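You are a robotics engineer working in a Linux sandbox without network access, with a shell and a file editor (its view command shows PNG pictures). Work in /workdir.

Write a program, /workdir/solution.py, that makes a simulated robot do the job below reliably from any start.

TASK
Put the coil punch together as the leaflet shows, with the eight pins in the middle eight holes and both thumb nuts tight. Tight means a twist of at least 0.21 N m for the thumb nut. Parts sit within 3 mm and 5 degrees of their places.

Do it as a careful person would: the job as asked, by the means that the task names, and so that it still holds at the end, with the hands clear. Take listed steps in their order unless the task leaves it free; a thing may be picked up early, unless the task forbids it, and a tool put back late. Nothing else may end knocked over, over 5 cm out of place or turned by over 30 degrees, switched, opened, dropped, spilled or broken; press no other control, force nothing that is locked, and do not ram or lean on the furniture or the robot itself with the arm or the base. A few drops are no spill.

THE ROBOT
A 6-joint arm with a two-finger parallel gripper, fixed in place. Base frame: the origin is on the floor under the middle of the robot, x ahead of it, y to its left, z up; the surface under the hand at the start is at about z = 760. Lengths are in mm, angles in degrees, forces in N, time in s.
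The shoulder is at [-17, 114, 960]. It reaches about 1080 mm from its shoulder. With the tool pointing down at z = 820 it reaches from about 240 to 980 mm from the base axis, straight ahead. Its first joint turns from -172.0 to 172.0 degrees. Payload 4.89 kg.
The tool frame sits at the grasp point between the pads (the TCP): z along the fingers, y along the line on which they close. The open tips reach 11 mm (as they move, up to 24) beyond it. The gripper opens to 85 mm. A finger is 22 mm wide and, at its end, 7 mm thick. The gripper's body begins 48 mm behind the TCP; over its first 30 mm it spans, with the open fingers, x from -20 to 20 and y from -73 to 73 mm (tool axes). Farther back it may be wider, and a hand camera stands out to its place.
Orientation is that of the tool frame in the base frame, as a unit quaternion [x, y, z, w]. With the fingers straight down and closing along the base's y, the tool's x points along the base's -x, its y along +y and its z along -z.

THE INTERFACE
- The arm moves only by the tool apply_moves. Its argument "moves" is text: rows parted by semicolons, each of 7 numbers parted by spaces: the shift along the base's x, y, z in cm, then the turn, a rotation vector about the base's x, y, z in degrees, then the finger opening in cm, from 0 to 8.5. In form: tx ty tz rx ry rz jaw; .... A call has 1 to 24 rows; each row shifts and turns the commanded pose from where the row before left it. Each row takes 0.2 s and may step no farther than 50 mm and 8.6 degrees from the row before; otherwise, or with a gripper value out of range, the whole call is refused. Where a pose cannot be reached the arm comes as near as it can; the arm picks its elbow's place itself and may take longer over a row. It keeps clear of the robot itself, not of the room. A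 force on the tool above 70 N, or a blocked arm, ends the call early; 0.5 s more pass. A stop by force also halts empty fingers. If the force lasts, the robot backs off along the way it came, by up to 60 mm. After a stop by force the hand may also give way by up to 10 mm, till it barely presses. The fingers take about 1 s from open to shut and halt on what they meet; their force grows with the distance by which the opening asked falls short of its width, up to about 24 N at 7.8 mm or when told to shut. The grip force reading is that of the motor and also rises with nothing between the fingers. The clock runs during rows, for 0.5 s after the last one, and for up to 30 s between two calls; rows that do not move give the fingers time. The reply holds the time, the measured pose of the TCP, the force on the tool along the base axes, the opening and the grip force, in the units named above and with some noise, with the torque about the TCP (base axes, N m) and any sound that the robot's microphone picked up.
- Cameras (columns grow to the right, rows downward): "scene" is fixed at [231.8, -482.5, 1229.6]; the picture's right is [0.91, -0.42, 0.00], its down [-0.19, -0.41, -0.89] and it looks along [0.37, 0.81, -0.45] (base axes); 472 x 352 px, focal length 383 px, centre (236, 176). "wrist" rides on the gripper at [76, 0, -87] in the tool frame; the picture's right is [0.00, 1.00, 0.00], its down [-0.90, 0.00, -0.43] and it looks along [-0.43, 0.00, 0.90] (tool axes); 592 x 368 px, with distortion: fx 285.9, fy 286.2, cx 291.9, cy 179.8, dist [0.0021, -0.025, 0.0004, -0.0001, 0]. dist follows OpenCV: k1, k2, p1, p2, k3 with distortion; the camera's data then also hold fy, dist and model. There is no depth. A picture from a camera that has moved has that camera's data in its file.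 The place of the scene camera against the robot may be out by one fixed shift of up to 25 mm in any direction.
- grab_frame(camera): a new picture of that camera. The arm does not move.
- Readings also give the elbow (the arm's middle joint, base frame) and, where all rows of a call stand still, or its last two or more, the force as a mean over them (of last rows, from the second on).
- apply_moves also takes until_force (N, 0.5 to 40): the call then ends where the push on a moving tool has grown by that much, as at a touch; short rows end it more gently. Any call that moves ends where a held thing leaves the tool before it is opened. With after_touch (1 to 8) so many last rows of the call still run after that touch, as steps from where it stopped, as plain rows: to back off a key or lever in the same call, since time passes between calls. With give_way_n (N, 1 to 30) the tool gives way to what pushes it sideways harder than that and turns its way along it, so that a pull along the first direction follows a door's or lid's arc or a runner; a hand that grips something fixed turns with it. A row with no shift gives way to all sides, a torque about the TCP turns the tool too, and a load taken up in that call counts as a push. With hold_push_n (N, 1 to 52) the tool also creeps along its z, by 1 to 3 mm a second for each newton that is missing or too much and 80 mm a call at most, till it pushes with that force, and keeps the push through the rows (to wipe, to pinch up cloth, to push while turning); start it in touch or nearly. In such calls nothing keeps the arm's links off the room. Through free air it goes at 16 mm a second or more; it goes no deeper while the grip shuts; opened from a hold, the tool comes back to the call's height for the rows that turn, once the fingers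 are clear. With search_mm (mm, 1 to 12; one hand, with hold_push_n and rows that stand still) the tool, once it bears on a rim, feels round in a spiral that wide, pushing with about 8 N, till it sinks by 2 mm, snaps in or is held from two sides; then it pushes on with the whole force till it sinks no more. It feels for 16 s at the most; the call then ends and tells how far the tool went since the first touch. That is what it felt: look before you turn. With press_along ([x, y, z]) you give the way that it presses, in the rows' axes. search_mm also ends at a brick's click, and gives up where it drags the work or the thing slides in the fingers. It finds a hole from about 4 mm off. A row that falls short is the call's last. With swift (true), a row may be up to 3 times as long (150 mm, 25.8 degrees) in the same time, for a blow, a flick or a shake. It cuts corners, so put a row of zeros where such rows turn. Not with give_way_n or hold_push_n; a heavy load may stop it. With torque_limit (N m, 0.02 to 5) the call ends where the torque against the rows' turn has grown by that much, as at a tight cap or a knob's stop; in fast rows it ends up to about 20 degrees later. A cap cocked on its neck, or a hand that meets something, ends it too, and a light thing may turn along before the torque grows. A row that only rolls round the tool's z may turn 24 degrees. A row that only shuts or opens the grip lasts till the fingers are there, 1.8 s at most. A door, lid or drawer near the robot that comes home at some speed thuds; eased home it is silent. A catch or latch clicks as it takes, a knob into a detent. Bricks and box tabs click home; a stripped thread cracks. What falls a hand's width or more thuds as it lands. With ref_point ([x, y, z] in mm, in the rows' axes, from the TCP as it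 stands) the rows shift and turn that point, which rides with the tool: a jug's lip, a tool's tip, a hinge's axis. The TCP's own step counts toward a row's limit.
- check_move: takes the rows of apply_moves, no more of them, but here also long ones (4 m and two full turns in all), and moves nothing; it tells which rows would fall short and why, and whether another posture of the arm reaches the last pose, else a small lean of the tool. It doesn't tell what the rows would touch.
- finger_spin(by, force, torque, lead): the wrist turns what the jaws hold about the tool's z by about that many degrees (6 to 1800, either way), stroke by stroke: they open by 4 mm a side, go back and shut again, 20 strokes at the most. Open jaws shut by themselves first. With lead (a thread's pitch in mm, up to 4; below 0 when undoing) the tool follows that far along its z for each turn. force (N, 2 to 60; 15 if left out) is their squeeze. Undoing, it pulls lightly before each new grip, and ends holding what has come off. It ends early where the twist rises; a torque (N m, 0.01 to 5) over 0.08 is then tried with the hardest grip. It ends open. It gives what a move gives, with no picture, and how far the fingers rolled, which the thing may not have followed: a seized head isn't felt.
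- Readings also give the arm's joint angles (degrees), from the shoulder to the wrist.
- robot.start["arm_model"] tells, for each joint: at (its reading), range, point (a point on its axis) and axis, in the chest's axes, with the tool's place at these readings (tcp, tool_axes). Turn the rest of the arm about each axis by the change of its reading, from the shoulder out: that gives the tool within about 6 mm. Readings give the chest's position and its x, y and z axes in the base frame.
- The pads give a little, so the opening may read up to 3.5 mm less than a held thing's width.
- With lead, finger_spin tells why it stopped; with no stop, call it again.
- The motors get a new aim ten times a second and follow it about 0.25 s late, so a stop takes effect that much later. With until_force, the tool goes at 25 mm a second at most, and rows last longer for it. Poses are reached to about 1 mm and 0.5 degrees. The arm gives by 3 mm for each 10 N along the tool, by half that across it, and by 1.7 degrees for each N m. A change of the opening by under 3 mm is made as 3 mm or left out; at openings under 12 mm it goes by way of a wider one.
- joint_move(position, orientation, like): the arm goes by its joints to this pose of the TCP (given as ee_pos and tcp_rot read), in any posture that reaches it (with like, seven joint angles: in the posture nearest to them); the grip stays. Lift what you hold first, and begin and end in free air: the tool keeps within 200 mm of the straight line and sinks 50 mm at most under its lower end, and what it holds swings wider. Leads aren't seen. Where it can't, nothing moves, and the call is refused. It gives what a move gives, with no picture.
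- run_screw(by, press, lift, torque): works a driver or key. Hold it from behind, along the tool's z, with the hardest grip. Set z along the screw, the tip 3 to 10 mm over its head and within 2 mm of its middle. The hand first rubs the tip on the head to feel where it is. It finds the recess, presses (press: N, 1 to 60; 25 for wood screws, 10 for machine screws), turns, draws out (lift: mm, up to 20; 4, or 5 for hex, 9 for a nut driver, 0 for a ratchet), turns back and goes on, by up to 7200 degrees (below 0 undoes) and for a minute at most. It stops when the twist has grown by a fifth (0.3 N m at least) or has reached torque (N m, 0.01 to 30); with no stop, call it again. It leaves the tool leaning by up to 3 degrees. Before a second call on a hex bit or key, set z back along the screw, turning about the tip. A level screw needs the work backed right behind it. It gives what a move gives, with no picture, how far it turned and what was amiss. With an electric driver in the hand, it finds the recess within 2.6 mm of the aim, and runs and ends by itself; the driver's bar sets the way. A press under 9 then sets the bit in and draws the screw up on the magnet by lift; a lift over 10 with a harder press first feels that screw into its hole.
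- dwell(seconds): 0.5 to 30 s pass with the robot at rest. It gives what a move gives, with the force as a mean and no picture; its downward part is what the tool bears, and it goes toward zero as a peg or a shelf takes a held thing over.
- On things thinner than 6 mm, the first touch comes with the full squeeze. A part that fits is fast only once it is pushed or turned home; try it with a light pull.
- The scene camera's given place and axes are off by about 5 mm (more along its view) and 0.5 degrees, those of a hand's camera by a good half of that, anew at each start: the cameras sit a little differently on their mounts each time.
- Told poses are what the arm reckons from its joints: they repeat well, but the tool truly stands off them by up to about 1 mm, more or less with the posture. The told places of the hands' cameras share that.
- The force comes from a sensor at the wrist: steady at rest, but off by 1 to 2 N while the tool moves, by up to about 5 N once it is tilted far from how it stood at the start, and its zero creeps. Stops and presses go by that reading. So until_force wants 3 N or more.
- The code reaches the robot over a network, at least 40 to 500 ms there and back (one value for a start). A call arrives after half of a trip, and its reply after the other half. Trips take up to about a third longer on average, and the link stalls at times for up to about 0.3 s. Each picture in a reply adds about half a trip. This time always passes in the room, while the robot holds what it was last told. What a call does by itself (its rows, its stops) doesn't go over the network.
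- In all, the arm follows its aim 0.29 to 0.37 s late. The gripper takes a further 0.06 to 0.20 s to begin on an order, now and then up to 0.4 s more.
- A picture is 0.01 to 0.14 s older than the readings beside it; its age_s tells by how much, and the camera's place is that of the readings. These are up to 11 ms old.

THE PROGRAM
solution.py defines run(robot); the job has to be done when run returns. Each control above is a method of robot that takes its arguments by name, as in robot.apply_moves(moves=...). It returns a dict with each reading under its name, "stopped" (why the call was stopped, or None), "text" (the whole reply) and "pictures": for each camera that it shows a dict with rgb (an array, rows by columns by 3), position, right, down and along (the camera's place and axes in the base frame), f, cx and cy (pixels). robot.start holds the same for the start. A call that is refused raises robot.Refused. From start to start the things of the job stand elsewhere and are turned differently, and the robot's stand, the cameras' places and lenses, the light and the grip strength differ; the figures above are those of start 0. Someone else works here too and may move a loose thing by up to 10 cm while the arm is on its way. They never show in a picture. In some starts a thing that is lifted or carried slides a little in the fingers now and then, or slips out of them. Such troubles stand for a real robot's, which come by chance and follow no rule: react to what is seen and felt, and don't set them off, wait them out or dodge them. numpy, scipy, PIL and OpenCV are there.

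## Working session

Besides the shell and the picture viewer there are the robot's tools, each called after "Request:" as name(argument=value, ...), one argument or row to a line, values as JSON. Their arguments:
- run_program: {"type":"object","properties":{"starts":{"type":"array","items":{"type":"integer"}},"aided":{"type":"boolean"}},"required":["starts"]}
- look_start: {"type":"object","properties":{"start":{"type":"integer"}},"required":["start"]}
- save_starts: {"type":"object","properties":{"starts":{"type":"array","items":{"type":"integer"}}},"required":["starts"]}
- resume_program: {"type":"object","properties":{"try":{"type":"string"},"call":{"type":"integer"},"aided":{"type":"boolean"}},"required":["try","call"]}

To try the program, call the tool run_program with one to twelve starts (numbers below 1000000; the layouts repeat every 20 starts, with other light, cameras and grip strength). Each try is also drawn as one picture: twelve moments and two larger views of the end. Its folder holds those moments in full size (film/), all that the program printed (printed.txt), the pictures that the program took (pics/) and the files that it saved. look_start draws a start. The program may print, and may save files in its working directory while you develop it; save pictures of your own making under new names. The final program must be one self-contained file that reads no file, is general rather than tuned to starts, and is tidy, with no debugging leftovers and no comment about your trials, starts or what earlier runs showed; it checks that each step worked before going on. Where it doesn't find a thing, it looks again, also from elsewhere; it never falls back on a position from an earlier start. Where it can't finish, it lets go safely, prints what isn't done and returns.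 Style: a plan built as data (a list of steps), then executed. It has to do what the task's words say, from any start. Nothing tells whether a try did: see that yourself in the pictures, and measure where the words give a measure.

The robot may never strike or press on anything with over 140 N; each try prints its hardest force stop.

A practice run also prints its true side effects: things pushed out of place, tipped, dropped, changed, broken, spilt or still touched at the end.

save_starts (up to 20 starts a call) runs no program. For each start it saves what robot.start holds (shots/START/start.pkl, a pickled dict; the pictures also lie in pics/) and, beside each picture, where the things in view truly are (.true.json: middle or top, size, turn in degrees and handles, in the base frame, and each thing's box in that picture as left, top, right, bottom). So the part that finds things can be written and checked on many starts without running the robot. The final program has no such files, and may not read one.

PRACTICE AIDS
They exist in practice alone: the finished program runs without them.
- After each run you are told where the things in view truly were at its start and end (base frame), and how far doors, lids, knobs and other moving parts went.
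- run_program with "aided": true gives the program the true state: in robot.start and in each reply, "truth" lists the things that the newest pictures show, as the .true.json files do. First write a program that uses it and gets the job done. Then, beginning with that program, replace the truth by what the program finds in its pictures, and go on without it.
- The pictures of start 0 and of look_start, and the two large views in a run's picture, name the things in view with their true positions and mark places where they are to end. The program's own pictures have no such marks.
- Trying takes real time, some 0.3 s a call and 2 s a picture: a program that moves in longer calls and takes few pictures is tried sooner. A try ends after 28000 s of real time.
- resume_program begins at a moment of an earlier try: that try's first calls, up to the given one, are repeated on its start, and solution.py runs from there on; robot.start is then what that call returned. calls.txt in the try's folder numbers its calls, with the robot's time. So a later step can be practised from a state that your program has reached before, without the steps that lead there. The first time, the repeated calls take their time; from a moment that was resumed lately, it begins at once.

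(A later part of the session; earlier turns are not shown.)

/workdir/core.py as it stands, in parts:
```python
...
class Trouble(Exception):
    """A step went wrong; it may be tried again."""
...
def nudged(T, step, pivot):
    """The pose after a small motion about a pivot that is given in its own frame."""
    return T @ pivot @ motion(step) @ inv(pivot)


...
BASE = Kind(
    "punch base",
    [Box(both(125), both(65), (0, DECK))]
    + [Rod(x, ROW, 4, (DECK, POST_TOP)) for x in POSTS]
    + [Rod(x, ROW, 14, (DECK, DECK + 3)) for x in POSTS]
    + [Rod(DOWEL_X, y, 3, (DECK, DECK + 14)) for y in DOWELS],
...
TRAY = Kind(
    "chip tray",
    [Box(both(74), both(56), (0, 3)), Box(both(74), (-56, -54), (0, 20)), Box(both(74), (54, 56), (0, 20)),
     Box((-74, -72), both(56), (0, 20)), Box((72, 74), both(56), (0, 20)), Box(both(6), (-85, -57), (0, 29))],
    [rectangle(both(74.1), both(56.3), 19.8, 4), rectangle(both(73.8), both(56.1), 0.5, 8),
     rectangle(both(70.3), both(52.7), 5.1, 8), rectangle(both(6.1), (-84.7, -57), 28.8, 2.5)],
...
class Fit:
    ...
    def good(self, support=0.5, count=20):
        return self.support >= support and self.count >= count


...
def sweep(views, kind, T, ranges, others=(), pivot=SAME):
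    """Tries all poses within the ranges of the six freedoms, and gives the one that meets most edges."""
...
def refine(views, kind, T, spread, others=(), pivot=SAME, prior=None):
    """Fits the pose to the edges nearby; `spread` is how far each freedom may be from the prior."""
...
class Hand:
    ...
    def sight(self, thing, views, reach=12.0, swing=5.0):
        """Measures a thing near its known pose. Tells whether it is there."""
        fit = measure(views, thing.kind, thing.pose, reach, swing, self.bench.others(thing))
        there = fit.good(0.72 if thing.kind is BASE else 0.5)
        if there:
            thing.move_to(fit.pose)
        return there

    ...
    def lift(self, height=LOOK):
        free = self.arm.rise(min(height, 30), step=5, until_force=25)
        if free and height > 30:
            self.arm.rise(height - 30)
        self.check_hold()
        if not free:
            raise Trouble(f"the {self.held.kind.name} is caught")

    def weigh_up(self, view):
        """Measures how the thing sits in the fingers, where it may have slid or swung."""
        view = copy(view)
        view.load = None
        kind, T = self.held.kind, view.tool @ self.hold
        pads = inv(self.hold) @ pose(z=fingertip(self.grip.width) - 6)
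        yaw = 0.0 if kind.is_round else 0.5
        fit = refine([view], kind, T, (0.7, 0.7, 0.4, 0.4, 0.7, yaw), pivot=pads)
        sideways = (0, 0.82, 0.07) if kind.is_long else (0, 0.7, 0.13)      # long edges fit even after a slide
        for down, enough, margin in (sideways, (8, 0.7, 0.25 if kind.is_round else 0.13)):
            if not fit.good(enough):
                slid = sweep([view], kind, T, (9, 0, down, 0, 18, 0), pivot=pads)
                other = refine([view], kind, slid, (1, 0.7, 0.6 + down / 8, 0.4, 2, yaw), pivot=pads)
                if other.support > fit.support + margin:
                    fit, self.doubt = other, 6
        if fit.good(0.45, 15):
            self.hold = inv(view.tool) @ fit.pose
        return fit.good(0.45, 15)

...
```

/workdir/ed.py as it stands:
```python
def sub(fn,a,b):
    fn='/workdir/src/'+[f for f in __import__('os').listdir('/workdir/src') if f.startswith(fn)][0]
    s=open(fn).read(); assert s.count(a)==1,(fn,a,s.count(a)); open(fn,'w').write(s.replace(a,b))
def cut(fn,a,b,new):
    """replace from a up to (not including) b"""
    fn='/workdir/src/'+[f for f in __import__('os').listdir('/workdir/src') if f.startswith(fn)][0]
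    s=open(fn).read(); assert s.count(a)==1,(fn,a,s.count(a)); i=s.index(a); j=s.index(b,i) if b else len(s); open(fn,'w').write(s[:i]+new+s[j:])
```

```bash
cd /workdir && cat src/h_work.py && cat ed.py build.sh res.sh lg ev t_sw.py
```

```text
# ---------------------------------------------------------------- the work

@dataclass
class Step:
    name: str
    action: object
    kind: Kind = None
    seat: np.ndarray = None     # the part's place in the base's frame
    mouth: float = POST_TOP     # height of its underside where it meets post, dowel or hole

    @property
    def drop(self):
        return self.mouth - self.seat[2, 3]


PITCH, THREAD_START = 1.25, 7.6
TIGHT, SNUG = 0.28, 0.42        # N m: the twist that has to be felt, and the one that is tried for after it


class Fitter(Hand):
    """Carries out the steps."""

    def attempt(self, step):
        """Carries out a step, and puts things right after each trouble. Tells whether it is done."""
        self.misses = []
        for self.tries in range(9):
            try:
                if self.tries:
                    self.recover(step)
                step.action(self, step)
                return True
            except Exception as trouble:
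                print(f"{step.name}: {trouble}")
        return False

    def recover(self, step):
        """Draws back. A part that has given trouble twice is put down and looked at afresh; a lost one is sought."""
        self.withdraw()
        if self.lost and not self.held:
            self.arm.grip(85)
            if not (self.lost.kind is step.kind and self.seek_on_guide(self.lost, step)):
                self.search(self.lost)
            self.lost = None
        if self.held and (self.grip not in GRIPS.get(step.kind, ()) or step.kind is TRAY or self.tries % 2 == 0):
            thing = self.held
            self.put_away()
            self.search(thing)

    def retire(self):
        """Leaves the hand empty and clear of everything."""
        with suppress(Exception):
            self.withdraw()
            if self.held:
                self.put_away()
        if self.held:
            self.arm.rise(-300, step=3, until_force=4)
            self.let_go()
        self.arm.move(self.chain.within_reach(raised(self.arm.aim, max(0.0, CARRY + 60 - self.arm.aim[2, 3]))),
                      until_force=30)

    def survey(self, step):
        """Finds the base, calibrates the camera on it, and then finds all other parts."""
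        if not self.bench:
            self.find_leaflet()
        bench, views = self.bench, self.overview(np.random.uniform(-1, 1, 2) * 40 * bool(self.tries))
        bench.things = self.chart(views, *self.whole_table()).find(BASE)
        if not bench.things:
            raise Trouble("the base is not to be seen")
        self.calibrate()
        for view in views:
            view.pose = view.tool @ self.arm.mount
        chart = self.chart(views, *self.whole_table())
        if not bench.take_stock(chart):
            chart = self.chart(views + self.overview((-60, 110)), *self.whole_table())
            if not bench.take_stock(chart):
                raise Trouble("not all the parts are to be seen")
        bench.note_floor(chart)

    def seating(self, step, T, obstacles):
        """The grips with which the hand can bring a part to its seat on a base at this pose, with their costs."""
        for grip in GRIPS[step.kind]:
            cost = self.strain(T @ step.seat @ grip.tool, step.drop + 25, grip, obstacles)
            if step.kind is TRAY and self.strain(T @ FRONT @ grip.tool, LOOK, grip, obstacles) is None:
                continue
            if cost is not None:
                yield cost + grip.cost, grip

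    def grip_for(self, thing, step):
        """The best grip that serves both where the thing lies and at its seat, or None."""
        base = self.bench.base
        apart_from_punch = self.bench.obstacles(without=[base, *base.riders, thing])
        around = apart_from_punch if self.on_guide(thing, step) else self.bench.obstacles(without=[thing])
        return self.choose(thing, self.seating(step, base.pose, apart_from_punch), around)

    def on_guide(self, thing, step):
        """Whether a part is in the slot, on its post or in its hole, if only part of the way."""
        x, y, z, *swing = six_of(inv(self.bench.base.pose @ step.seat) @ thing.pose)
        if step.kind is TRAY:
            return abs(x) < 8 and -110 < y < 5 and abs(z) < 10 and np.linalg.norm(swing) < 12
        return np.hypot(x, y) < 4 and -3 < z < step.drop and abs(thing.pose[2, 2]) > 0.96

    def fetch(self, step):
        """Takes a part for the step. One that lies awkwardly is moved to a better place first."""
        for _ in range(8):
            seat = self.bench.base.pose @ step.seat
            thing = min(self.bench.loose(step.kind), key=lambda part: apart(part.pose, seat))
            grip = self.grip_for(thing, step)
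            if not grip:
                self.carry(thing, self.havens(thing))
            elif self.approach(thing, grip):
                return self.take(thing, grip)
        raise Trouble(f"the {step.kind.name} cannot be taken")

    # -- the tray

    def plan_room(self):
        """The pulls on the base after which the tray can go in and all seats are in reach, and the ground needed."""
        base, light = self.bench.base, self.bench.loose(TRAY, STOP, SPRING, NUT)
        room = self.bench.room([thing for thing in self.bench.things if thing not in (base, *light)])
        obstacles = self.bench.obstacles(without=[base, *light])

        def can_pull(pulls):
            T = base.pose
            for post, shift in pulls:
                if self.post_grip(T, post, shift, obstacles) is None:
                    return False
                T = dragged(T, post, shift)[-1]
            return all(any(self.seating(step, T, obstacles)) for step in PLAN if step.kind)

        for plans in drag_plans(base.pose, room):
            for _, pulls, passed in plans[:60]:
                if can_pull(pulls):
                    return pulls, [Thing(CORRIDOR, passed[-1])] + [Thing(SLEDGE, T) for T in passed[1:]]
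        raise Trouble("there is no room to slide the tray in")

    def make_room(self):
        """Takes one step toward a clear way into the slot. Tells whether it was clear already."""
        pulls, ground = self.plan_room()
        for thing in self.bench.loose(STOP, SPRING, NUT, TRAY):
            needed = ground[1:] if thing.kind is TRAY else ground
            if any(area.covers(thing.skin[:, :2], 15).any() for area in needed):
                self.carry(thing, self.free_places(thing, ground))
                return False
        if pulls:
            self.drag(*pulls[0])
        return not pulls

    def bring_before_slot(self, tray, step):
        base = self.bench.base
        for _ in range(16):
            if not self.make_room():
                continue
            if not tray.is_at(base.pose @ FRONT, 7, 4):
                self.carry(tray, [base.pose @ FRONT] + self.free_places(tray, [Thing(CORRIDOR, base.pose)]))
                continue
            self.travel(raised(base.pose @ pose(y=50) @ self.grip_for(tray, step).tool, 160))
            if self.sight(base, [self.view()]) and tray.is_at(base.pose @ FRONT, 7, 4):
                return
            self.search(base)
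        raise Trouble("the tray cannot be brought before the slot")

    def enter_slot(self, step):
        """Lifts the held tray to the slot and pushes its front edge in."""
        self.lift(10)
        for side, height in ((0, 2), (0, 3.5), (0.8, 2), (-0.8, 2), (0, 0.7)):
            track = self.bench.base.pose @ pose(side, 0, step.seat[2, 3] + height)
            self.arm.settle(track @ pose(y=-126) @ inv(self.hold), apply(self.hold, (0, 56, 0)), 0.25, 0.4, 0.15)
            if self.push_to(-106, 1.5, 5):
                return
            self.push_to(-133, 4, 30)
        self.arm.rise(-14, step=1, until_force=3)
        self.let_go()
        raise Trouble("the tray does not enter the slot")

    def slide_in(self, step):
        tray = self.bench.all_of(TRAY)[0]
        if not self.on_guide(tray, step):
            self.bring_before_slot(tray, step)
        self.fetch(step)
        if self.on_guide(tray, step):
            depth = (inv(self.bench.base.pose) @ tray.pose)[1, 3]
            self.arm.move(self.bench.base.pose @ pose(0, depth, step.seat[2, 3] + 1) @ inv(self.hold), step=2)
        else:
            self.enter_slot(step)
        self.push_to(step.seat[1, 3] - 4, 4, 10)
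        self.push_to(step.seat[1, 3] + 4, 1, 4)
        self.arm.rise(-4, step=1, until_force=3)
        self.leave(step)

    def push_to(self, depth, step, force):
        """Moves the held tray along the slot to that y of the base. Tells whether it got there without that force."""
        base = self.bench.base.pose
        length = depth - (inv(base) @ self.arm.aim @ self.hold)[1, 3]
        arrived = self.arm.move(shifted(self.arm.aim, length * base[:3, 1]), step=step, until_force=force)
        self.check_hold()
        return arrived

    # -- parts that go on from above

    def look_at_seat(self, step, stand, target, reach):
        self.travel(stand)
        view = self.view()
        if not self.weigh_up(view):
            raise Trouble(f"the {step.kind.name} cannot be made out in the fingers")
        if not self.sight(target, [view], reach):
            self.search(self.bench.base)
            raise Trouble("the base is not where it was")

    def aim_at(self, step):
        """Looks at the base and at the held part from beside the seat. Gives the seat's pose."""
        base = self.bench.base
        if step.kind is PIN:
            carrier = self.bench.all_of(CARRIER)[0]
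            self.look_at_seat(step, base.pose @ step.seat @ pose(0, 31, step.drop + 12) @ inv(self.hold), carrier, 6)
            return carrier.pose @ pose(step.seat[0, 3], 0, -29)
        above = raised(base.pose @ step.seat, CARRY - TABLE - step.seat[2, 3]) @ inv(self.hold)
        obstacles = self.bench.obstacles(without=[self.held])
        middle = (inv(above) @ base.pose)[:2, 3]
        sides = [above @ pose(np.clip(middle[0] + 25, -60, 60), y) for y in both(55)]
        stand = max(sides, key=lambda T: self.chain.reaches(T) * gap(obstacles, self.body(), [T])
                    - 0.05 * apart(T, base.pose))
        self.look_at_seat(step, stand, base, 12)
        if step.kind is NUT:
            stud = Thing(STUD, base.pose @ step.seat)
            self.look_at_seat(step, raised(stud.pose, step.drop + 9) @ inv(self.hold) @ pose(x=-26), stud, 3)
            return stud.pose
        return base.pose @ step.seat

    def bring_over(self, step, seat):
        """Holds the part right above its mouth."""
        mouth = raised(seat, step.drop) @ inv(self.hold)
        self.arm.move(raised(mouth, min(25.0, self.arm.aim[2, 3] - mouth[2, 3]) if step.kind is not STOP else 100))
        heading = 0.08 if step.kind.is_long else 0.3
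        self.arm.settle(raised(mouth, 3 + self.doubt), self.hold[:3, 3], 0.2, heading=heading)

    def thread_on(self, step):
        """Lowers the held part past its mouth. Gives its seat."""
        for offset in FEELERS:
            seat = self.aim_at(step) @ pose(*offset)
            self.bring_over(step, seat)
            if self.arm.rise(-9 - self.doubt, step=1, until_force=4 if step.kind in (PIN, NUT) else 5):
                return seat
            self.touched_at(TABLE + step.mouth)
            self.lift(28)
        raise Trouble(f"the {step.kind.name} does not go on")

    def lower_to(self, seat, height):
        """Lowers the held part to that height over its seat. Tells whether it went freely, with neither end caught."""
        way = height - self.height_over(seat)
        if way > -1:
            return True
        if not self.held.kind.is_long:
            return self.arm.rise(way, step=3, until_force=5)
        before = self.arm.torque()
        return self.arm.rise(way, step=3, until_force=5) and np.linalg.norm(self.arm.torque() - before) < 0.15

    def slide_down(self, seat):
        """Lowers the held part to its seat. Where it catches, as on the posts' shoulders, it feels its way on."""
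        for catches in range(5):
            if catches:
                self.arm.follow([], rest=3, hold_push_n=5, search_mm=2)
                self.arm.aim = self.arm.pose
                self.check_hold()
            if self.lower_to(seat, max(3, TABLE + SHOULDER - 3 - seat[2, 3])) and self.lower_to(seat, 3):
                self.arm.rise(-5, step=1, until_force=3)
            if self.height_over(seat) < (5 if self.held.kind.is_long or catches > 1 else 2.5):
                return
        raise Trouble(f"the {self.held.kind.name} sticks on its way down")

    def hold_on_guide(self, step):
        """Gets a part into the fingers and past its mouth. Gives its seat."""
        if not self.held:
            self.fetch(step)
            if self.on_guide(self.held, step):
                return self.bench.base.pose @ step.seat
            self.lift()
        return self.thread_on(step)

    def put_on(self, step):
        self.slide_down(self.hold_on_guide(step))
        self.leave(step)

    def leave(self, step):
        """Lets go of the part, and checks by eye that it sits in its place."""
        thing, base = self.held, self.bench.base
        self.let_go()
        seat = thing.pose = base.pose @ step.seat
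        fit = refine([self.view()], thing.kind, seat, (0.7, 0.7, 0.5, 0.3, 0.3, 0.3), self.bench.others(thing))
        if not (fit.good(0.5, 15) and thing.is_at(fit.pose, 3, 3)):
            self.lost = thing
            raise Trouble(f"the {thing.kind.name} is not seen in its place")
        base.riders.append(thing)

    def seek_on_guide(self, thing, step):
        """Looks for a part that was lost near its seat, in it or on the way into it. Tells whether it is there."""
        base, kind = self.bench.base, step.kind
        if apart(thing.pose, base.pose @ step.seat) > (115 if kind is TRAY else 15):
            return False
        views = self.look_round((base.pose @ step.seat @ pose(y=-70 * (kind is TRAY)))[:2, 3], CARRY + 50)
        if not self.sight(base, views):
            base.move_to(self.track_down(base))
            return False
        if kind is TRAY:
            stations, slack = [pose(y=-out) for out in range(0, 112, 8)], (0, 4, 3, 3, 0, 0)
        else:
            stations, slack = [pose(z=up) for up in np.arange(0, step.drop - 2, 8)], (0, 0, 4, 0, 5 * kind.is_long, 0)
        others = [other for other in self.bench.things if other is not thing]
        fits = [refine(views, kind, sweep(views, kind, base.pose @ step.seat @ station, slack, others),
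                       (0.7, 0.7, 1, 0.5, 0.5, 0.3), others) for station in stations]
        fit = max(fits, key=lambda fit: fit.support)
        if fit.good(0.6, 30):
            thing.pose = fit.pose
        return fit.good(0.6, 30)

    # -- the nuts

    def screw_on(self, step):
        seat = self.hold_on_guide(step)
        if self.height_over(seat) > THREAD_START + 1:
            self.slide_down(raised(seat, THREAD_START))
        for _ in range(4):
            why = self.arm.spin(by=900, force=15, torque=TIGHT, lead=PITCH)
            if why:
                break
        if "torque asked" not in (why or "") or self.height_over(seat) > 4.5:
            self.lost = self.held
            self.let_go()
            raise Trouble(f"the thumb nut did not run down ({why})")
        for _ in range(2):
            self.arm.spin(by=40, force=15, torque=SNUG, lead=PITCH)
        self.leave(step)


PLAN = [
    Step("find the parts", Fitter.survey),
    Step("chip tray into the slot", Fitter.slide_in, TRAY, pose(0, -12, 8), 50),
    Step("paper stop on the dowels", Fitter.put_on, STOP, pose(DOWEL_X, -32, DECK), DECK + 14),
    Step("stripper plate on the posts", Fitter.put_on, STRIPPER, pose(0, ROW, 43)),
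    *[Step(f"spring {n} on its post", Fitter.put_on, SPRING, pose(x, ROW, 49)) for n, x in enumerate(POSTS, 1)],
    Step("pin carrier on the springs", Fitter.put_on, CARRIER, pose(0, ROW, 74)),
    *[Step(f"pin {n} in its hole", Fitter.put_on, PIN, pose(x, ROW, 45), 86) for n, x in enumerate(HOLES[2:10], 1)],
    Step("pressure bar on the posts", Fitter.put_on, BAR, pose(0, ROW, 86)),
    *[Step(f"thumb nut {n} tight", Fitter.screw_on, NUT, pose(x, ROW, 107)) for n, x in enumerate(POSTS, 1)],
]


def run(robot):
    fitter, remaining = Fitter(robot), list(PLAN)
    while remaining and fitter.attempt(remaining[0]):
        remaining.pop(0)
    fitter.retire()
    print("Not done: " + "; ".join(step.name for step in remaining) if remaining else "The coil punch is put together.")
def sub(fn,a,b):
    fn='/workdir/src/'+[f for f in __import__('os').listdir('/workdir/src') if f.startswith(fn)][0]
    s=open(fn).read(); assert s.count(a)==1,(fn,a,s.count(a)); open(fn,'w').write(s.replace(a,b))
def cut(fn,a,b,new):
    """replace from a up to (not including) b"""
    fn='/workdir/src/'+[f for f in __import__('os').listdir('/workdir/src') if f.startswith(fn)][0]
    s=open(fn).read(); assert s.count(a)==1,(fn,a,s.count(a)); i=s.index(a); j=s.index(b,i) if b else len(s); open(fn,'w').write(s[:i]+new+s[j:])
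#!/bin/sh
cd /workdir; cat src/*.py > core.py; cat core.py $@ > solution.py
#!/bin/sh
# res.sh RUN CALL [last step] [extra tail]
set -e; cd /workdir; echo "raise SystemExit" > solution.py; python - "$@" <<'PY'
import sys,glob,base64
f=glob.glob(f'/workdir/runs/{sys.argv[1]}*/s{int(sys.argv[2]):04d}.pkl')[0]
open('/tmp/res_tail.py','w').write(f"\nresume({base64.b64encode(open(f,'rb').read())!r},{sys.argv[3] if len(sys.argv)>3 else None})\n"); print(f.split('/')[3])
PY
./build.sh dev_log.py /tmp/res_tail.py $4
#!/bin/sh
grep -v '\] view\|move 0 {} OK' /workdir/runs/$1*/log.txt | sed 's/^[^[]*\[/[/; s/  */ /g; s/\[ /[/g; s/ \]/]/g; s/.until_force.: //' | cut -c1-200
#!/bin/sh
# events of interest in runs
for d in /workdir/runs/$1*/; do echo "## $(basename $d)"; sed 's/^[^[]*\[/[/; s/  */ /g; s/\[ /[/g; s/ \]/]/g; s/.until_force.: //; s/.hold_push_n.: 5, .search_mm.: 2/SEARCH/' $d/log.txt | awk '/\] ==/{s=$3} /TROUBLE|SEARCH|SOUND|check|Error|move (9|14) \{[45]\} STOP/{print "s" s, $0}' | cut -c1-${2:-150} | uniq -f2 | head -${3:-12}; done
from show import *
import re
def weigh(view,kind,T,hold,width,deep):
    pads = inv(hold) @ pose(z=fingertip(width) - 6); yaw=.5
    fit = refine([view], kind, T, (0.7, 0.7, 0.4, 0.4, 0.7, yaw), pivot=pads)
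    for low,down in ((0,0),(0,8))+(((14,7),) if deep else ()):
        if not fit.good(0.7):
            slid = sweep([view], kind, nudged(T,(0,0,low,0,0,0),pads), (9, 0, down, 0, 18 if not low else 6, 0), pivot=pads)
            other = refine([view], kind, slid, (1, 0.7, 0.6 + down / 8, 0.4, 2, yaw), pivot=pads)
            if other.support > fit.support + 0.13 and (not deep or other.count>=fit.count*.9): fit=other
    return fit,six_of(inv(T@pads)@fit.pose@pads)
for d in sorted(glob.glob('runs/05[1257]_*')):
    rr=d.split('/')[-1]
    for n in sorted(set(map(int,re.findall(r'weigh_up chip tray \[(\d+)\]',open(d+'/log.txt').read())))):
        if '123' in rr and n>20: continue
        v=load(rr,n); T=v.load.pose; v.load=None; hold=inv(v.tool)@T
        fs=[weigh(v,TRAY,T,hold,13,deep) for deep in (0,1)]
        if fs[0][0].support<.7 or abs(fs[0][1][[0,2,4]]).max()>2 or abs(fs[0][1]-fs[1][1]).max()>.1: print(rr[4:],n,' | '.join('%.2f/%d %s'%(f.support,f.count,s[[0,2,4]].round(1)) for f,s in fs))
```

```bash
cd /workdir && python - <<'E'
from ed import *
cut('g','        sideways = (0, 0.82','        if fit.good(0.45, 15):','''        trials = [(0, 0, 18, 0.82, 0.07) if kind.is_long else (0, 0, 18, 0.7, 0.13),     # long edges fit after a slide
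                  (0, 8, 18, 0.7, 0.25 if kind.is_round else 0.13)] + [(14, 7, 6, 0.7, 0.13)] * (kind is TRAY)
        for lower, down, swing, enough, margin in trials:
            if not fit.good(enough):
                slid = sweep([view], kind, nudged(T, (0, 0, lower, 0, 0, 0), pads), (9, 0, down, 0, swing, 0),
                             pivot=pads)
                other = refine([view], kind, slid, (1, 0.7, 0.6 + down / 8, 0.4, 2, yaw), pivot=pads)
                if other.support > fit.support + margin and (kind is not TRAY or other.count > 0.9 * fit.count):
                    fit, self.doubt = other, max(self.doubt, 6)
''')
sub('g','''            self.lift()
            raise Trouble(f"something is in the way''','''            self.doubt = min(self.doubt + 12, 30)
            self.lift()
            raise Trouble(f"something is in the way''')
sub('g','fit.good(0.72 if thing.kind is BASE','fit.good(0.69 if thing.kind is BASE')
E
awk 'length>120' src/*.py; cat dev_log.py; ./lg 057_start123 | head -60
```

```text
import pickle,time,traceback,sys,base64
np.set_printoptions(precision=2,suppress=True,linewidth=200)
LOG=open('log.txt','w'); VIEWS=[]; NCALL=[0]; FITTER=[None]; TRUTH=[None]
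KINDS={k.name:k for k in list(globals().values()) if isinstance(k,Kind)}
def log(*a): print(f'[{NCALL[0]}]',*a,file=LOG,flush=True)
def _wrap(owner,name,after=None,before=None):
    g=globals(); f=getattr(owner,name) if owner else g[name]
    def w(*a,**k):
        if before: before(*a,**k)
        r=f(*a,**k)
        if after: after(r,*a,**k)
        return r
    if owner: setattr(owner,name,w)
    else: g[name]=w
def _state(h):
    b=h.bench
    if not b: return None
    ix=lambda t:[i for i,o in enumerate(b.things) if o is t][0]
    return dict(things=[(t.kind.name,t.pose,[ix(r) for r in t.riders]) for t in b.things],leaf=b.leaflet.pose,bare=b.bare.astype(np.int16),foreign=b.foreign.astype(np.int16),
        mount=h.arm.mount,aim=h.arm.aim,jaw=h.arm.jaw,held=h.held and (ix(h.held),h.hold,(h.grip.tool,h.grip.width,h.grip.opening,h.grip.cost)),call=NCALL[0])
def _restore(h,d):
    h.bench=b=Bench(leaflet_thing(d['leaf'])); b.things=[Thing(KINDS[k],T) for k,T,_ in d['things']]
    for t,(_,_,r) in zip(b.things,d['things']): t.riders=[b.things[i] for i in r]
    b.bare,b.foreign=d['bare'].astype(float),d['foreign'].astype(float); h.arm.mount,h.arm.aim,h.arm.jaw=d['mount'],d['aim'],d['jaw']; NCALL[0]=d['call']
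    if d['held']: h.held,h.hold,h.grip=b.things[d['held'][0]],d['held'][1],Grip(*d['held'][2])
def _v(v,*a):
    v.n=len(VIEWS); VIEWS.append(0); log('view',v.n)
    h=FITTER[0]
    pickle.dump(dict(v=(v.rgb.astype(np.uint8),v.pose,v.tool,v.opening),load=v.load and (v.load.kind.name,v.load.pose),things=[(t.kind.name,t.pose) for t in h.bench.things] if h.bench else [],leaf=h.bench and h.bench.leaflet.pose,truth=TRUTH[0]),open(f'v{v.n:03d}.pkl','wb'))
_wrap(Hand,'view',_v)
def _init(r,s,*a):
    FITTER[0]=s
    if STATE: _restore(s,STATE)
_wrap(Hand,'__init__',_init)
def _f(r,s,poses,jaw=None,rest=0,**o):
    if o or not r or not poses: log('  move',len(poses),o,'OK' if r else 'STOP '+str(s.reply['stopped']).replace('the force on the tool changed by as much as was asked','F').replace('stopped in ','').split(';')[0][:70],'z %.1f'%(s.pose[2,3]-TABLE),'F',np.array(s.reply['wrist_force']),'M',np.array(s.reply['wrist_torque']),'w',s.opening)
_wrap(Arm,'follow',_f)
_wrap(Arm,'torque',lambda r,s:log('  torque',r))
_wrap(Arm,'settle',lambda r,s,goal,point=(0,0,0),*a,**k:log('  settle',(apply(goal,point)-apply(s.pose,point)).ravel(),rotvec(goal@inv(s.pose))))
def _r(r,views,kind,T,spread,others=(),pivot=SAME,prior=None):
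    if sys._getframe(3).f_code.co_name not in('find','<listcomp>','calibrate','hunt','fit_freely'):
        log('  fit',sys._getframe(2).f_code.co_name,kind.name,[getattr(v,'n',0) for v in views],'d',six_of(inv(T@pivot)@r.pose@pivot),'at',r.pose[:3,3].round(1),round(yaw_of(r.pose),2),'sup %.2f/%d'%(r.support,r.count))
_wrap(None,'refine',_r)
_wrap(None,'calibrate',lambda r,*a:log('calib',r[0][:3,3],six_of(inv(a[2])@r[0]),r[1][:3,3],round(yaw_of(r[1]),2)))
_wrap(None,'find_leaflet',lambda r,*a:log('leaflet',r[0][:2,3],round(yaw_of(r[0])),round(r[1],2)))
def _h(r,views,kind,known,middle,half,height,hints=()):
    log('HUNT',kind.name,[v.n for v in views],'|'.join('%s t%.0f y%.0f %.2f/%d'%(((f.pose@kind.middle)[:3,3]).round(),tilt_of(f.pose),yaw_of(f.pose),f.support,f.count) for f in r[:3]))
    pickle.dump(([v.n for v in views],kind.name,[(t.kind.name,t.pose) for t in known if t.kind.name!='leaflet'],middle,half,height),open(f'h{views[0].n:03d}.pkl','wb'))
_wrap(None,'hunt',_h)
_wrap(Hand,'take',before=lambda s,t,g:log('take',t.kind.name,'w',g.width,'tilt %.0f tool tilt %.0f'%(tilt_of(t.pose),180-tilt_of(t.pose@g.tool))))
_wrap(Hand,'set_down',before=lambda s,p:log('set_down',p[:3,3].round(),'tilt %.0f tool tilt %.0f'%(tilt_of(p),180-tilt_of(p@inv(s.hold)))))
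_wrap(Trouble,'__init__',before=lambda s,m,*a:log('TROUBLE',m))
class _Robot:
    def __init__(s,r): 
        s.r=r; s.start=dict(r.start); s.Refused=r.Refused
        if STATE: s.start['pictures']={'wrist':dict(right=[1,0,0],down=[0,1,0],along=[0,0,1],position=[0,0,0])}
    def __getattr__(s,n):
        def f(**k):
            NCALL[0]+=1; r=getattr(s.r,n)(**k); t=r.get('text','')
            if n=='grab_frame': TRUTH[0]=r.get('truth')
            if n=='check_move' and 'every row is in reach' not in t: log('check',t[:200])
            if n=='finger_spin': log('spin',k,{a:b for a,b in r.items() if a not in('text','pictures','tcp_rot','elbow','joint angles','chest position','chest axes','time_s','finger_force')})
            for w in ('thud','click','crack'):
                if w in t: log('SOUND',w)
            return r
        return f
for _i,_s in enumerate(PLAN):
    def _mk(a,i):
        def w(f,s):
            log('== ',i,s.name,'t=%.0f cpu=%.0f'%(f.arm.reply['time_s'],time.process_time()))
            pickle.dump((i,_state(f)),open(f's{NCALL[0]:04d}.pkl','wb'))
            try: return a(f,s)
            except Trouble: raise
            except Exception: log('Error',traceback.format_exc()); raise
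        return w
    _s.action=_mk(_s.action,_i)
_rec=Fitter.recover
def _recover(f,s):
    try: return _rec(f,s)
    except Trouble: raise
    except Exception: log('Error',traceback.format_exc()); raise
Fitter.recover=_recover
_run=run; STATE=None
def resume(blob,last=None):
    global STATE
    i,STATE=pickle.loads(base64.b64decode(blob)); PLAN[:]=PLAN[i:last]
def run(robot):
    try: _run(_Robot(robot))
    except Exception: log(traceback.format_exc()); print('CRASH',traceback.format_exc()[-300:])
    if FITTER[0]: pickle.dump((len(PLAN),_state(FITTER[0])),open(f's{NCALL[0]:04d}.pkl','wb'))
    log('END')
[0] == 0 find the parts t=0 cpu=1
[3] leaflet [810. 260.] -90 0.55
[3] leaflet [815. 265.] -92 0.63
[35] fit calibrate punch base [11] d [0.16 -1.18 -5.32 0.23 0.24 -0.] at [584.5 166.9 754.7] 165.61 sup 0.91/352
[35] fit calibrate punch base [12] d [-0.79 -0.08 -5.03 0.19 -0.37 -0.03] at [582.5 166.2 755.] 165.58 sup 0.94/355
[35] fit calibrate punch base [13] d [-2.42 0.23 -5.37 0.21 -0.35 -0.04] at [582. 166. 754.6] 165.58 sup 0.94/336
[35] fit calibrate punch base [14] d [-0.88 0.15 -5.1 -0.42 -0.07 0.07] at [582.9 167.3 754.9] 165.68 sup 0.95/343
[35] calib [78.65 -0.04 -91.07] [0.77 -0.43 -4.76 -0.55 0.01 -0.26] [583.34 167.19 760.] 165.85
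[35] == 1 chip tray into the slot t=56 cpu=34
[39] fit measure punch base [15] d [-0.26 -0.21 -1.06 0. -0. -0.02] at [583.1 167. 758.9] 165.83 sup 0.94/218
[41] settle [-0.22 -0.05 -0.09] [-0.26 0.02 0.]
[43] move 26 {6} OK z 85.2 F [0.4 -0.6 -0.2] M [0.1 0.04 0.02] w 32.5
[44] move 4 {4} OK z 80.7 F [0. -0.4 0.1] M [0.06 0. 0.02] w 32.5
[46] move 5 {25} OK z 80.7 F [1.2 -0.8 -14.3] M [0.06 0.01 0.02] w 8.0
[48] move 38 {25} OK z 84.0 F [5. 0.6 -10.5] M [0.17 0.04 -0.01] w 8.0
[66] fit measure chip tray [19] d [-0.28 0.66 -0.49 -0. -0. 0.59] at [880.9 -69.4 759.5] -102.06 sup 0.69/131
[66] take chip tray w 13 tilt 0 tool tilt 0
[69] settle [-0.15 0. -0.4] [-0.22 0.14 -0.12]
[70] move 11 {6} OK z 36.9 F [0.1 -0.4 -0.4] M [0.05 0.01 0.02] w 28.7
[71] move 4 {4} OK z 33.6 F [-0.1 -0.4 0.3] M [0.06 0. 0.02] w 28.7
[73] move 6 {25} OK z 63.1 F [0.1 -0.4 -0.5] M [0.06 0.05 0.] w 14.0
[74] set_down [615. 213. 760.] tilt 0 tool tilt 0
[77] fit weigh_up chip tray [20] d [-0.26 0.65 -0.05 0.15 -0.14 -0.07] at [614.8 212.1 830.8] 127.41 sup 0.39/36
[77] fit weigh_up chip tray [20] d [0.51 0.08 0.13 0.19 -1.4 -0.35] at [617.8 214.7 840.1] 127.68 sup 0.41/44
[77] fit weigh_up chip tray [20] d [0.47 -0.28 -0.45 0.18 -0.53 -0.41] at [618.4 215.5 818.5] 127.8 sup 0.59/29
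[79] move 13 {6} STOP row 10: F z 53.2 F [0.4 0.4 0.6] M [0.02 0.02 0.02] w 14.0
[80] move 6 {25} OK z 82.9 F [0. -0.1 -0.5] M [0.02 -0.03 -0.01] w 14.0
[81] TROUBLE something is in the way where the chip tray was to be put down
[82] move 7 {30} OK z 178.6 F [-0.2 -0.1 -0.8] M [0.03 -0.04 -0.01] w 14.0
[82] set_down [400. 580. 760.] tilt 0 tool tilt 14
[85] fit weigh_up chip tray [21] d [0.07 0.04 0.01 -0.07 -0.25 -0.06] at [400.2 580.2 829.4] -159.3 sup 0.38/29
[85] fit weigh_up chip tray [21] d [-0.68 -0.1 -0.08 0.01 -0.12 0.22] at [397.4 586.8 816.] -159.44 sup 0.27/44
[85] fit weigh_up chip tray [21] d [0.16 0.19 -0.89 -0.11 -1.02 -0.02] at [401. 578.6 825.8] -159.32 sup 0.39/33
[87] move 13 {6} STOP row 10: F z 53.0 F [-0.7 -0.3 0.6] M [0.09 -0.03 0.04] w 14.0
[88] move 6 {25} OK z 83.2 F [0.2 -0.3 -0.4] M [0.05 0.04 -0.01] w 14.0
[89] TROUBLE something is in the way where the chip tray was to be put down
[90] move 7 {30} OK z 178.7 F [0. -0.3 -0.8] M [0.05 0.02 -0.01] w 14.0
[90] set_down [400. 580. 760.] tilt 0 tool tilt 14
[93] fit weigh_up chip tray [22] d [0.3 0.06 0.05 0.01 -0.2 -0.04] at [400.5 580.1 830.] -124.06 sup 0.38/34
[93] fit weigh_up chip tray [22] d [-0.01 -0.12 -0.09 0.17 0.54 -0.41] at [394.3 584.6 815.8] -123.74 sup 0.30/43
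[93] fit weigh_up chip tray [22] d [0.02 -0.17 -0.07 -0. 1.25 -0.32] at [391.3 586.6 820.8] -123.78 sup 0.27/44
[95] move 13 {6} STOP row 10: F z 53.2 F [0. -0.4 0.3] M [0.06 0.09 0.02] w 14.0
[96] move 6 {25} OK z 83.3 F [0. -0.8 -1.1] M [0.09 0.04 0.03] w 14.0
[97] TROUBLE something is in the way where the chip tray was to be put down
[98] move 7 {30} OK z 178.0 F [0. -0.8 -1.2] M [0.09 0.01 0.02] w 14.0
[98] set_down [400. 580. 760.] tilt 0 tool tilt 14
[101] fit weigh_up chip tray [23] d [-0.36 -0.12 -0.32 0.41 0.05 -0.3] at [400.4 580.6 830.7] -88.77 sup 0.37/27
[101] fit weigh_up chip tray [23] d [-0.31 -0.04 -0.07 0.03 0.4 -0.45] at [392.4 581. 816.5] -88.45 sup 0.31/42
[101] fit weigh_up chip tray [23] d [0.18 0.05 0.01 -0.14 1.55 0.06] at [395.1 580.6 813.2] -88.89 sup 0.27/44
[103] move 13 {6} STOP row 10: F z 52.9 F [-0.9 -0.7 0.6] M [0.07 -0.04 0.03] w 14.0
[104] move 6 {25} OK z 82.7 F [0.1 -0.5 -0.9] M [0.06 0.04 0.03] w 14.0
[105] TROUBLE something is in the way where the chip tray was to be put down
[106] move 7 {30} OK z 177.2 F [-0.1 -0.6 -1.2] M [0.07 0.02 0.03] w 14.0
[106] set_down [400. 580. 760.] tilt 0 tool tilt 14
[109] fit weigh_up chip tray [24] d [-0.33 -0.08 0.15 0.11 0.09 -0.58] at [399.7 580.1 830.] -53.57 sup 0.61/31
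[109] fit weigh_up chip tray [24] d [-0.39 -0.08 0.21 0.1 0.1 -0.59] at [399.8 580.1 829.9] -53.56 sup 0.61/31
[109] fit weigh_up chip tray [24] d [0.26 -0.08 -0.52 0.11 0.09 -0.59] at [399.9 580.2 829.8] -53.55 sup 0.61/31
[111] move 13 {6} STOP row 10: F z 52.6 F [-0.2 -1.1 0.3] M [0.1 0.01 0.05] w 14.0
[112] move 6 {25} OK z 82.6 F [0. -0.9 -1.4] M [0.12 0.02 0.04] w 14.0
[113] TROUBLE something is in the way where the chip tray was to be put down
```

```bash
cd /workdir && ./res.sh 057_start123 35 3 && python -m py_compile solution.py && echo ok
```

```text
057_start123
ok
```

Request:
resume_program(
  try="057_start123",
  call=35,
)

```text
start 123: the program ran to its end; ended at 871 s after 357 calls; force stops 0; side effects: none; picture: runs/058_start123/film.png
truly, at the start (base frame, mm): punch base middle [583.0, 167.0, 823.0], turned 166.0 degrees; chip tray middle [868.0, -67.0, 775.0], turned -102.0 degrees; paper stop middle [372.0, 74.0, 770.0], turned 176.0 degrees; stripper plate middle [537.0, 463.0, 777.0], turned -124.0 degrees; pin carrier middle [591.0, 426.0, 780.0], turned -124.0 degrees; pressure bar middle [775.0, 328.0, 770.0], turned -91.0 degrees; punch pin middle [632.0, -44.0, 790.0], turned -95.0 degrees; punch pin middle [630.0, -74.0, 790.0], turned -95.0 degrees; punch pin middle [627.0, -104.0, 790.0], turned -95.0 degrees; punch pin middle [625.0, -134.0, 790.0], turned -95.0 degrees; punch pin middle [668.0, -47.0, 790.0], turned -95.0 degrees; punch pin middle [665.0, -77.0, 790.0], turned -95.0 degrees; punch pin middle [663.0, -107.0, 790.0], turned -95.0 degrees; punch pin middle [661.0, -137.0, 790.0], turned -95.0 degrees; die spring middle [670.0, 12.0, 772.0], turned -37.0 degrees; die spring middle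 [758.0, 164.0, 772.0], turned 26.0 degrees
truly, at the end (base frame, mm): punch base middle [508.0, 132.0, 823.0], turned 127.0 degrees; chip tray middle [530.0, 147.0, 783.0], turned 127.0 degrees; paper stop middle [571.0, 101.0, 810.0], turned -53.0 degrees; stripper plate middle [537.0, 463.0, 777.0], turned -124.0 degrees; pin carrier middle [591.0, 426.0, 780.0], turned -124.0 degrees; pressure bar middle [775.0, 328.0, 770.0], turned -91.0 degrees; punch pin middle [632.0, -44.0, 790.0], turned -95.0 degrees; punch pin middle [630.0, -74.0, 790.0], turned -95.0 degrees; punch pin middle [627.0, -104.0, 790.0], turned -95.0 degrees; punch pin middle [625.0, -134.0, 790.0], turned -95.0 degrees; punch pin middle [668.0, -47.0, 790.0], turned -95.0 degrees; punch pin middle [665.0, -77.0, 790.0], turned -95.0 degrees; punch pin middle [663.0, -107.0, 790.0], turned -95.0 degrees; punch pin middle [661.0, -137.0, 790.0], turned -95.0 degrees; die spring middle [670.0, 12.0, 772.0], turned -37.0 degrees; die spring middle [758.0, 164.0, 772.0], turned 26.0 degrees
chip tray into the slot: the chip tray has slipped out of the fingers
chip tray into the slot: something is in the way where the chip tray was to be put down
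chip tray into the slot: something is in the way where the chip tray was to be put down
chip tray into the slot: something is in the way where the chip tray was to be put down
chip tray into the slot: the chip tray is not seen in its place
The coil punch is put together.
```

```bash
cd /workdir && ./lg 058_start123 | cut -c1-170 | head -120
```

```text
[35] == 1 chip tray into the slot t=56 cpu=1
[39] fit measure punch base [0] d [-0.18 0.04 -0.81 0. -0. -0.12] at [583.2 167.2 759.2] 165.74 sup 0.96/219
[46] settle [0.49 0.16 -0.24] [-0.1 0.06 0.26]
[48] move 26 {6} OK z 85.5 F [0.4 -0.3 -0.3] M [0.05 0.06 0.02] w 32.5
[49] move 4 {4} OK z 81.2 F [0.3 -0.1 0.3] M [0.02 0.06 0.01] w 32.5
[51] move 5 {25} OK z 81.2 F [1.4 -0.5 -13.5] M [0.03 0.06 -0.01] w 8.0
[53] move 38 {25} OK z 84.2 F [5.3 0.4 -11.] M [0.09 -0.07 0.02] w 8.0
[71] fit measure chip tray [4] d [-0.4 -0.59 -0.45 0. -0. -1.] at [880.7 -69.7 759.6] -102.0 sup 0.73/131
[71] take chip tray w 13 tilt 0 tool tilt 0
[78] settle [-0.48 0.09 0.15] [-0.11 0.01 -0.18]
[79] move 11 {6} OK z 37.5 F [0. -0.5 0.2] M [0.07 0.01 0.02] w 28.7
[80] move 4 {4} OK z 33.1 F [0. -0.1 0.1] M [0.02 0.01 0.01] w 28.7
[82] move 6 {25} STOP row 6: the held thing left the tool z 62.4 F [0.1 -0.3 -0.7] M [0.04 0.02 -0.01] w 0.0
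[82] TROUBLE the chip tray has slipped out of the fingers
[83] move 14 {30} OK z 174.6 F [-0.1 -0.2 -0.1] M [0.03 -0.02 -0.01] w 0.0
[94] HUNT chip tray [5, 6, 7] [880. -69. 772.] t1 y-102 0.74/687
[104] HUNT chip tray [8, 9, 10] [880. -69. 773.] t1 y-102 0.82/684
[104] == 1 chip tray into the slot t=213 cpu=46
[108] fit measure chip tray [11] d [0.37 0.55 -0.31 0. -0. 0.18] at [879.5 -68.6 759.7] -101.44 sup 0.71/136
[108] take chip tray w 13 tilt 0 tool tilt 0
[110] settle [0.04 0.08 -0.61] [0. -0. -0.31]
[111] move 11 {6} OK z 37.7 F [0.2 -0.4 -0.1] M [0.06 0.03 0.03] w 29.7
[112] move 4 {4} OK z 33.4 F [0.4 -0.3 -0.3] M [0.05 0.06 0.02] w 29.7
[114] move 6 {25} OK z 63.9 F [-0.3 -0.4 -0.9] M [0.06 0. 0.] w 14.0
[115] set_down [615. 212. 760.] tilt 0 tool tilt 0
[118] fit weigh_up chip tray [12] d [-0.15 0.02 0.55 0.03 0.4 -0.08] at [617.3 213.1 829.7] 127.53 sup 0.75/36
[120] move 13 {6} STOP row 13: F z 45.5 F [0. -0.5 -0.4] M [0.1 0. 0.03] w 14.0
[121] move 6 {25} OK z 75.9 F [0. -0.2 -0.9] M [0.04 -0.01 0.01] w 14.0
[122] TROUBLE something is in the way where the chip tray was to be put down
[123] move 9 {30} OK z 186.3 F [0.2 -0.3 -1.] M [0.08 0.03 0.] w 14.0
[123] set_down [820. -80. 760.] tilt 0 tool tilt 0
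[126] fit weigh_up chip tray [13] d [-0.01 -0.58 -0.09 0. -0.22 -0.56] at [820.5 -79.6 831.5] 100.85 sup 0.86/35
[128] move 13 {6} OK z 39.5 F [0.1 -0.3 -0.7] M [0.05 -0.01 0.02] w 14.0
[129] move 24 {3} STOP row 9: F z 33.8 F [0.4 -0.6 -0.6] M [0.08 0.01 0.02] w 14.0
[132] fit measure chip tray [14] d [-1. -0.26 -0.66 -0. 0. 0.4] at [821.3 -79.3 759.3] 100.19 sup 0.83/131
[143] HUNT chip tray [15, 16, 17] [820. -79. 772.] t3 y100 0.75/724
[153] HUNT chip tray [18, 19, 20] [820. -79. 773.] t0 y100 0.73/707
[153] == 1 chip tray into the slot t=348 cpu=86
[157] fit measure chip tray [21] d [0.81 -0.28 -1.12 -0. -0. 0.11] at [819.8 -79.7 758.9] 99.99 sup 0.77/146
[157] take chip tray w 13 tilt 0 tool tilt 0
[160] settle [-0.11 0.02 0.07] [-0. -0. 0.23]
[161] move 11 {6} OK z 35.9 F [0.4 0.1 -0.1] M [0. 0.05 0.03] w 29.0
[162] move 4 {4} OK z 32.7 F [0. -0.4 -0.4] M [0.06 -0.01 0.02] w 29.0
[164] move 6 {25} OK z 61.9 F [-0.2 -0.5 -0.9] M [0.08 -0.05 0.] w 14.0
[165] set_down [615. 212. 760.] tilt 0 tool tilt 0
[168] fit weigh_up chip tray [22] d [0.39 0.34 0.02 0.39 -0.29 -0.13] at [611.6 214. 827.7] 127.1 sup 0.80/129
[170] move 13 {6} STOP row 13: F z 44.5 F [-0.2 -0.6 0.6] M [0.1 -0.01 0.03] w 14.0
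[171] move 6 {25} OK z 74.5 F [-0.5 -0.3 -0.8] M [0.06 -0.09 0.] w 14.0
[172] TROUBLE something is in the way where the chip tray was to be put down
[173] move 9 {30} OK z 185.0 F [-0.3 -0.2 -0.8] M [0.05 -0.06 0.] w 14.0
[173] set_down [400. 580. 760.] tilt 0 tool tilt 0
[176] fit weigh_up chip tray [23] d [-0.11 -0.34 0.37 0.71 -0.5 0.56] at [399.6 580.9 828.5] -160.06 sup 0.28/130
[176] fit weigh_up chip tray [23] d [-0.35 -0.31 0.47 -0.51 0.29 -0.09] at [399.7 581.9 823.6] -159.43 sup 0.82/129
[178] move 13 {6} OK z 37.6 F [0.3 -0.1 -0.1] M [0.04 0.05 0.02] w 14.0
[179] move 24 {3} STOP row 7: F z 33.4 F [-0.1 0.4 0.1] M [-0.05 0.02 0.02] w 14.0
[182] fit measure chip tray [24] d [0.2 -0.14 -1.14 0. 0. 0.02] at [400.2 579.9 758.9] -159.43 sup 0.69/146
[192] HUNT chip tray [25, 26, 27] [400. 581. 773.] t1 y-159 0.69/741
[202] HUNT chip tray [28, 29, 30] [399. 581. 773.] t0 y-159 0.66/721
[202] == 1 chip tray into the slot t=478 cpu=133
[206] fit measure chip tray [31] d [-0.49 0.71 -1.26 0. 0. 0.07] at [400.1 580.9 758.7] -159.34 sup 0.68/144
[206] take chip tray w 13 tilt 0 tool tilt 0
[208] settle [-0.12 -0.17 -0.17] [0.38 0.15 0.04]
[209] move 11 {6} OK z 36.5 F [-0.2 -0.3 -0.2] M [0.03 -0.01 0.03] w 29.7
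[210] move 4 {4} OK z 32.6 F [0.4 -0.7 -0.1] M [0.11 0.07 0.01] w 29.7
[212] move 6 {25} OK z 62.9 F [-0.4 -0.3 -1.3] M [0.07 -0.05 0.] w 14.0
[213] set_down [615. 212. 760.] tilt 0 tool tilt 0
[216] fit weigh_up chip tray [32] d [0.52 0.38 -0.23 0.4 -0.17 -0.01] at [615.9 212. 829.4] 127.47 sup 0.79/129
[218] move 13 {6} STOP row 13: F z 44.3 F [-0.6 -0.3 -1.] M [0.04 -0.1 0.01] w 14.0
[219] move 6 {25} OK z 74.9 F [-0.2 0. -1.] M [0.01 -0.04 0.01] w 14.0
[220] TROUBLE something is in the way where the chip tray was to be put down
[221] move 9 {30} OK z 183.8 F [-0.2 -0.5 -1.4] M [0.09 -0.03 0.] w 14.0
[221] set_down [820. -80. 760.] tilt 0 tool tilt 1
[224] fit weigh_up chip tray [33] d [-0.03 -0. -0.15 -0.39 0.07 -0.03] at [820.3 -79.4 830.8] 135.07 sup 0.81/129
[226] move 13 {6} OK z 38.1 F [-0.1 -0.4 -0.6] M [0.08 -0.03 0.01] w 14.0
[227] move 24 {3} STOP row 9: F z 32.7 F [-0.4 -0.7 0.2] M [0.08 -0.07 0.] w 14.0
[230] fit measure chip tray [34] d [0.38 1.01 -1.08 -0. -0. -0.09] at [821.4 -80. 758.9] 135.49 sup 0.81/144
[240] HUNT chip tray [35, 36, 37] [821. -80. 773.] t1 y135 0.73/741
[250] HUNT chip tray [38, 39, 40] [820. -80. 773.] t2 y135 0.77/721
[250] == 1 chip tray into the slot t=609 cpu=179
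[254] fit measure chip tray [41] d [0.78 0.83 -0.9 -0. -0. 0.11] at [821.5 -80. 759.1] 135.51 sup 0.80/146
[254] take chip tray w 13 tilt 0 tool tilt 0
[258] settle [0.2 0.3 -0.2] [0.04 -0.11 -0.14]
[259] move 11 {6} OK z 36.1 F [-0.4 -0.1 -0.1] M [0.01 -0.05 0.03] w 29.0
[260] move 4 {4} OK z 32.7 F [-0.4 -0.3 -0.1] M [0.04 -0.04 0.02] w 29.0
[262] move 6 {25} OK z 62.6 F [-0.1 -0.4 -0.6] M [0.07 -0.04 0.01] w 14.0
[263] set_down [615. 212. 760.] tilt 0 tool tilt 0
[266] fit weigh_up chip tray [42] d [1.32 0.72 0.21 -0.3 -0.7 -0.04] at [612. 213.2 828.6] 127.38 sup 0.31/129
[266] fit weigh_up chip tray [42] d [-0.34 0.39 0.75 0.42 0.71 -0.13] at [613.6 213.7 824.] 127.46 sup 0.82/130
[268] move 13 {6} STOP row 13: F z 44.9 F [0. -0.2 -0.4] M [0.04 -0.03 0.] w 14.0
[269] move 18 {3} STOP row 3: F z 44.8 F [-0.1 -0.1 -0.1] M [0.04 -0.01 0.] w 14.0
[272] fit measure chip tray [43] d [0.12 0.44 0.18 -0. 0. -0.19] at [615.3 215. 760.2] 126.19 sup 0.58/151
[275] fit measure punch base [44] d [0.45 -0.17 -0.63 0. -0. 0.07] at [508.5 132.1 759.4] 127.17 sup 0.87/352
[279] fit measure chip tray [45] d [-0.34 0.08 0.14 -0. -0. -0.3] at [615. 216.2 760.3] 125.88 sup 0.61/144
[279] take chip tray w 13 tilt 0 tool tilt 0
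[280] settle [-0.35 -0.05 0.42] [0.18 0.18 0.25]
[281] move 11 {6} OK z 37.9 F [-0.3 -0.5 -0.5] M [0.06 -0.04 0.03] w 28.7
[282] move 4 {4} OK z 33.3 F [-0.1 -0.4 -0.5] M [0.03 -0.01 0.03] w 28.7
[284] move 2 {25} OK z 43.2 F [-0.2 -0.2 -1.2] M [0.03 -0.04 0.01] w 14.0
[295] settle [-0.29 0.17 -0.33] [0.24 -0.08 0.08]
[296] move 14 {5} STOP row 4: F z 44.5 F [1. 0.2 -0.6] M [0.07 -0.05 -0.04] w 14.0
[297] move 3 {30} OK z 44.2 F [-0.6 -0.2 -0.8] M [0.04 -0.11 0.02] w 14.0
[311] settle [0.29 0.22 -0.2] [-0.16 0.02 -0.03]
[312] move 14 {5} STOP row 3: F z 47.2 F [0.7 0.4 -1.4] M [0.02 -0.05 -0.01] w 14.0
[313] move 3 {30} OK z 46.7 F [-0.3 -0.2 -0.5] M [0.02 -0.07 0.02] w 14.0
[317] settle [-0.19 0.06 0.3] [-0.16 0.02 -0.03]
[318] move 14 {5} OK z 44.9 F [-0.2 0. -2.7] M [0.09 -0.24 -0.03] w 14.0
[319] move 23 {10} STOP row 7: F z 44.7 F [-0.2 -1.4 -4.3] M [0.25 -0.34 0.03] w 14.0
[320] move 78 {4} STOP row 2: F z 44.6 F [-0.4 -1.2 -3.9] M [0.31 -0.2 0.03] w 14.0
[321] move 4 {3} STOP row 4: F z 42.1 F [-0.1 -0.2 -0.8] M [0.04 0.01 0.02] w 14.0
[324] fit leave chip tray [46] d [0.01 -0.08 -0.34 0.13 0.01 -0.12] at [518.2 139.4 767.] 127.05 sup 0.05/87
[324] TROUBLE the chip tray is not seen in its place
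[325] move 8 {30} OK z 174.0 F [-0.5 -0.2 -0.3] M [0.02 -0.06 0.] w 28.7
[335] fit measure punch base [47, 48, 49] d [0.34 0.07 -0.04 0. -0. -0.12] at [508.9 132.2 759.3] 127.05 sup 0.92/931
[335] fit seek_on_guide chip tray [47, 48, 49] d [-0. 0. 0. -0. -0. 0.] at [516.1 137.6 767.3] 127.05 sup 0.00/76
[335] fit seek_on_guide chip tray [47, 48, 49] d [0.39 2.34 0.83 -0.62 0.06 -0.07] at [519.3 140.5 765.2] 126.99 sup 0.04/199
[335] fit seek_on_guide chip tray [47, 48, 49] d [0.46 0.48 0.27 -0.1 -0.13 -0.03] at [527.1 146.5 764.6] 127.02 sup 0.09/255
[335] fit seek_on_guide chip tray [47, 48, 49] d [0.57 0.18 -0.57 0.26 -0.45 -0.01] at [538.3 155.1 766.8] 127.05 sup 0.19/330
[335] fit seek_on_guide chip tray [47, 48, 49] d [0.55 -0.33 0.32 0.04 -0.37 -0.02] at [545.1 160.2 764.7] 127.03 sup 0.23/350
[335] fit seek_on_guide chip tray [47, 48, 49] d [0.54 -0.28 -1.34 0.62 -0.4 0.06] at [553.6 166.6 766.] 127.11 sup 0.30/380
[335] fit seek_on_guide chip tray [47, 48, 49] d [0.52 -0.55 -1.7 0.44 -0.4 0.11] at [560.2 171.6 765.6] 127.16 sup 0.42/400
```

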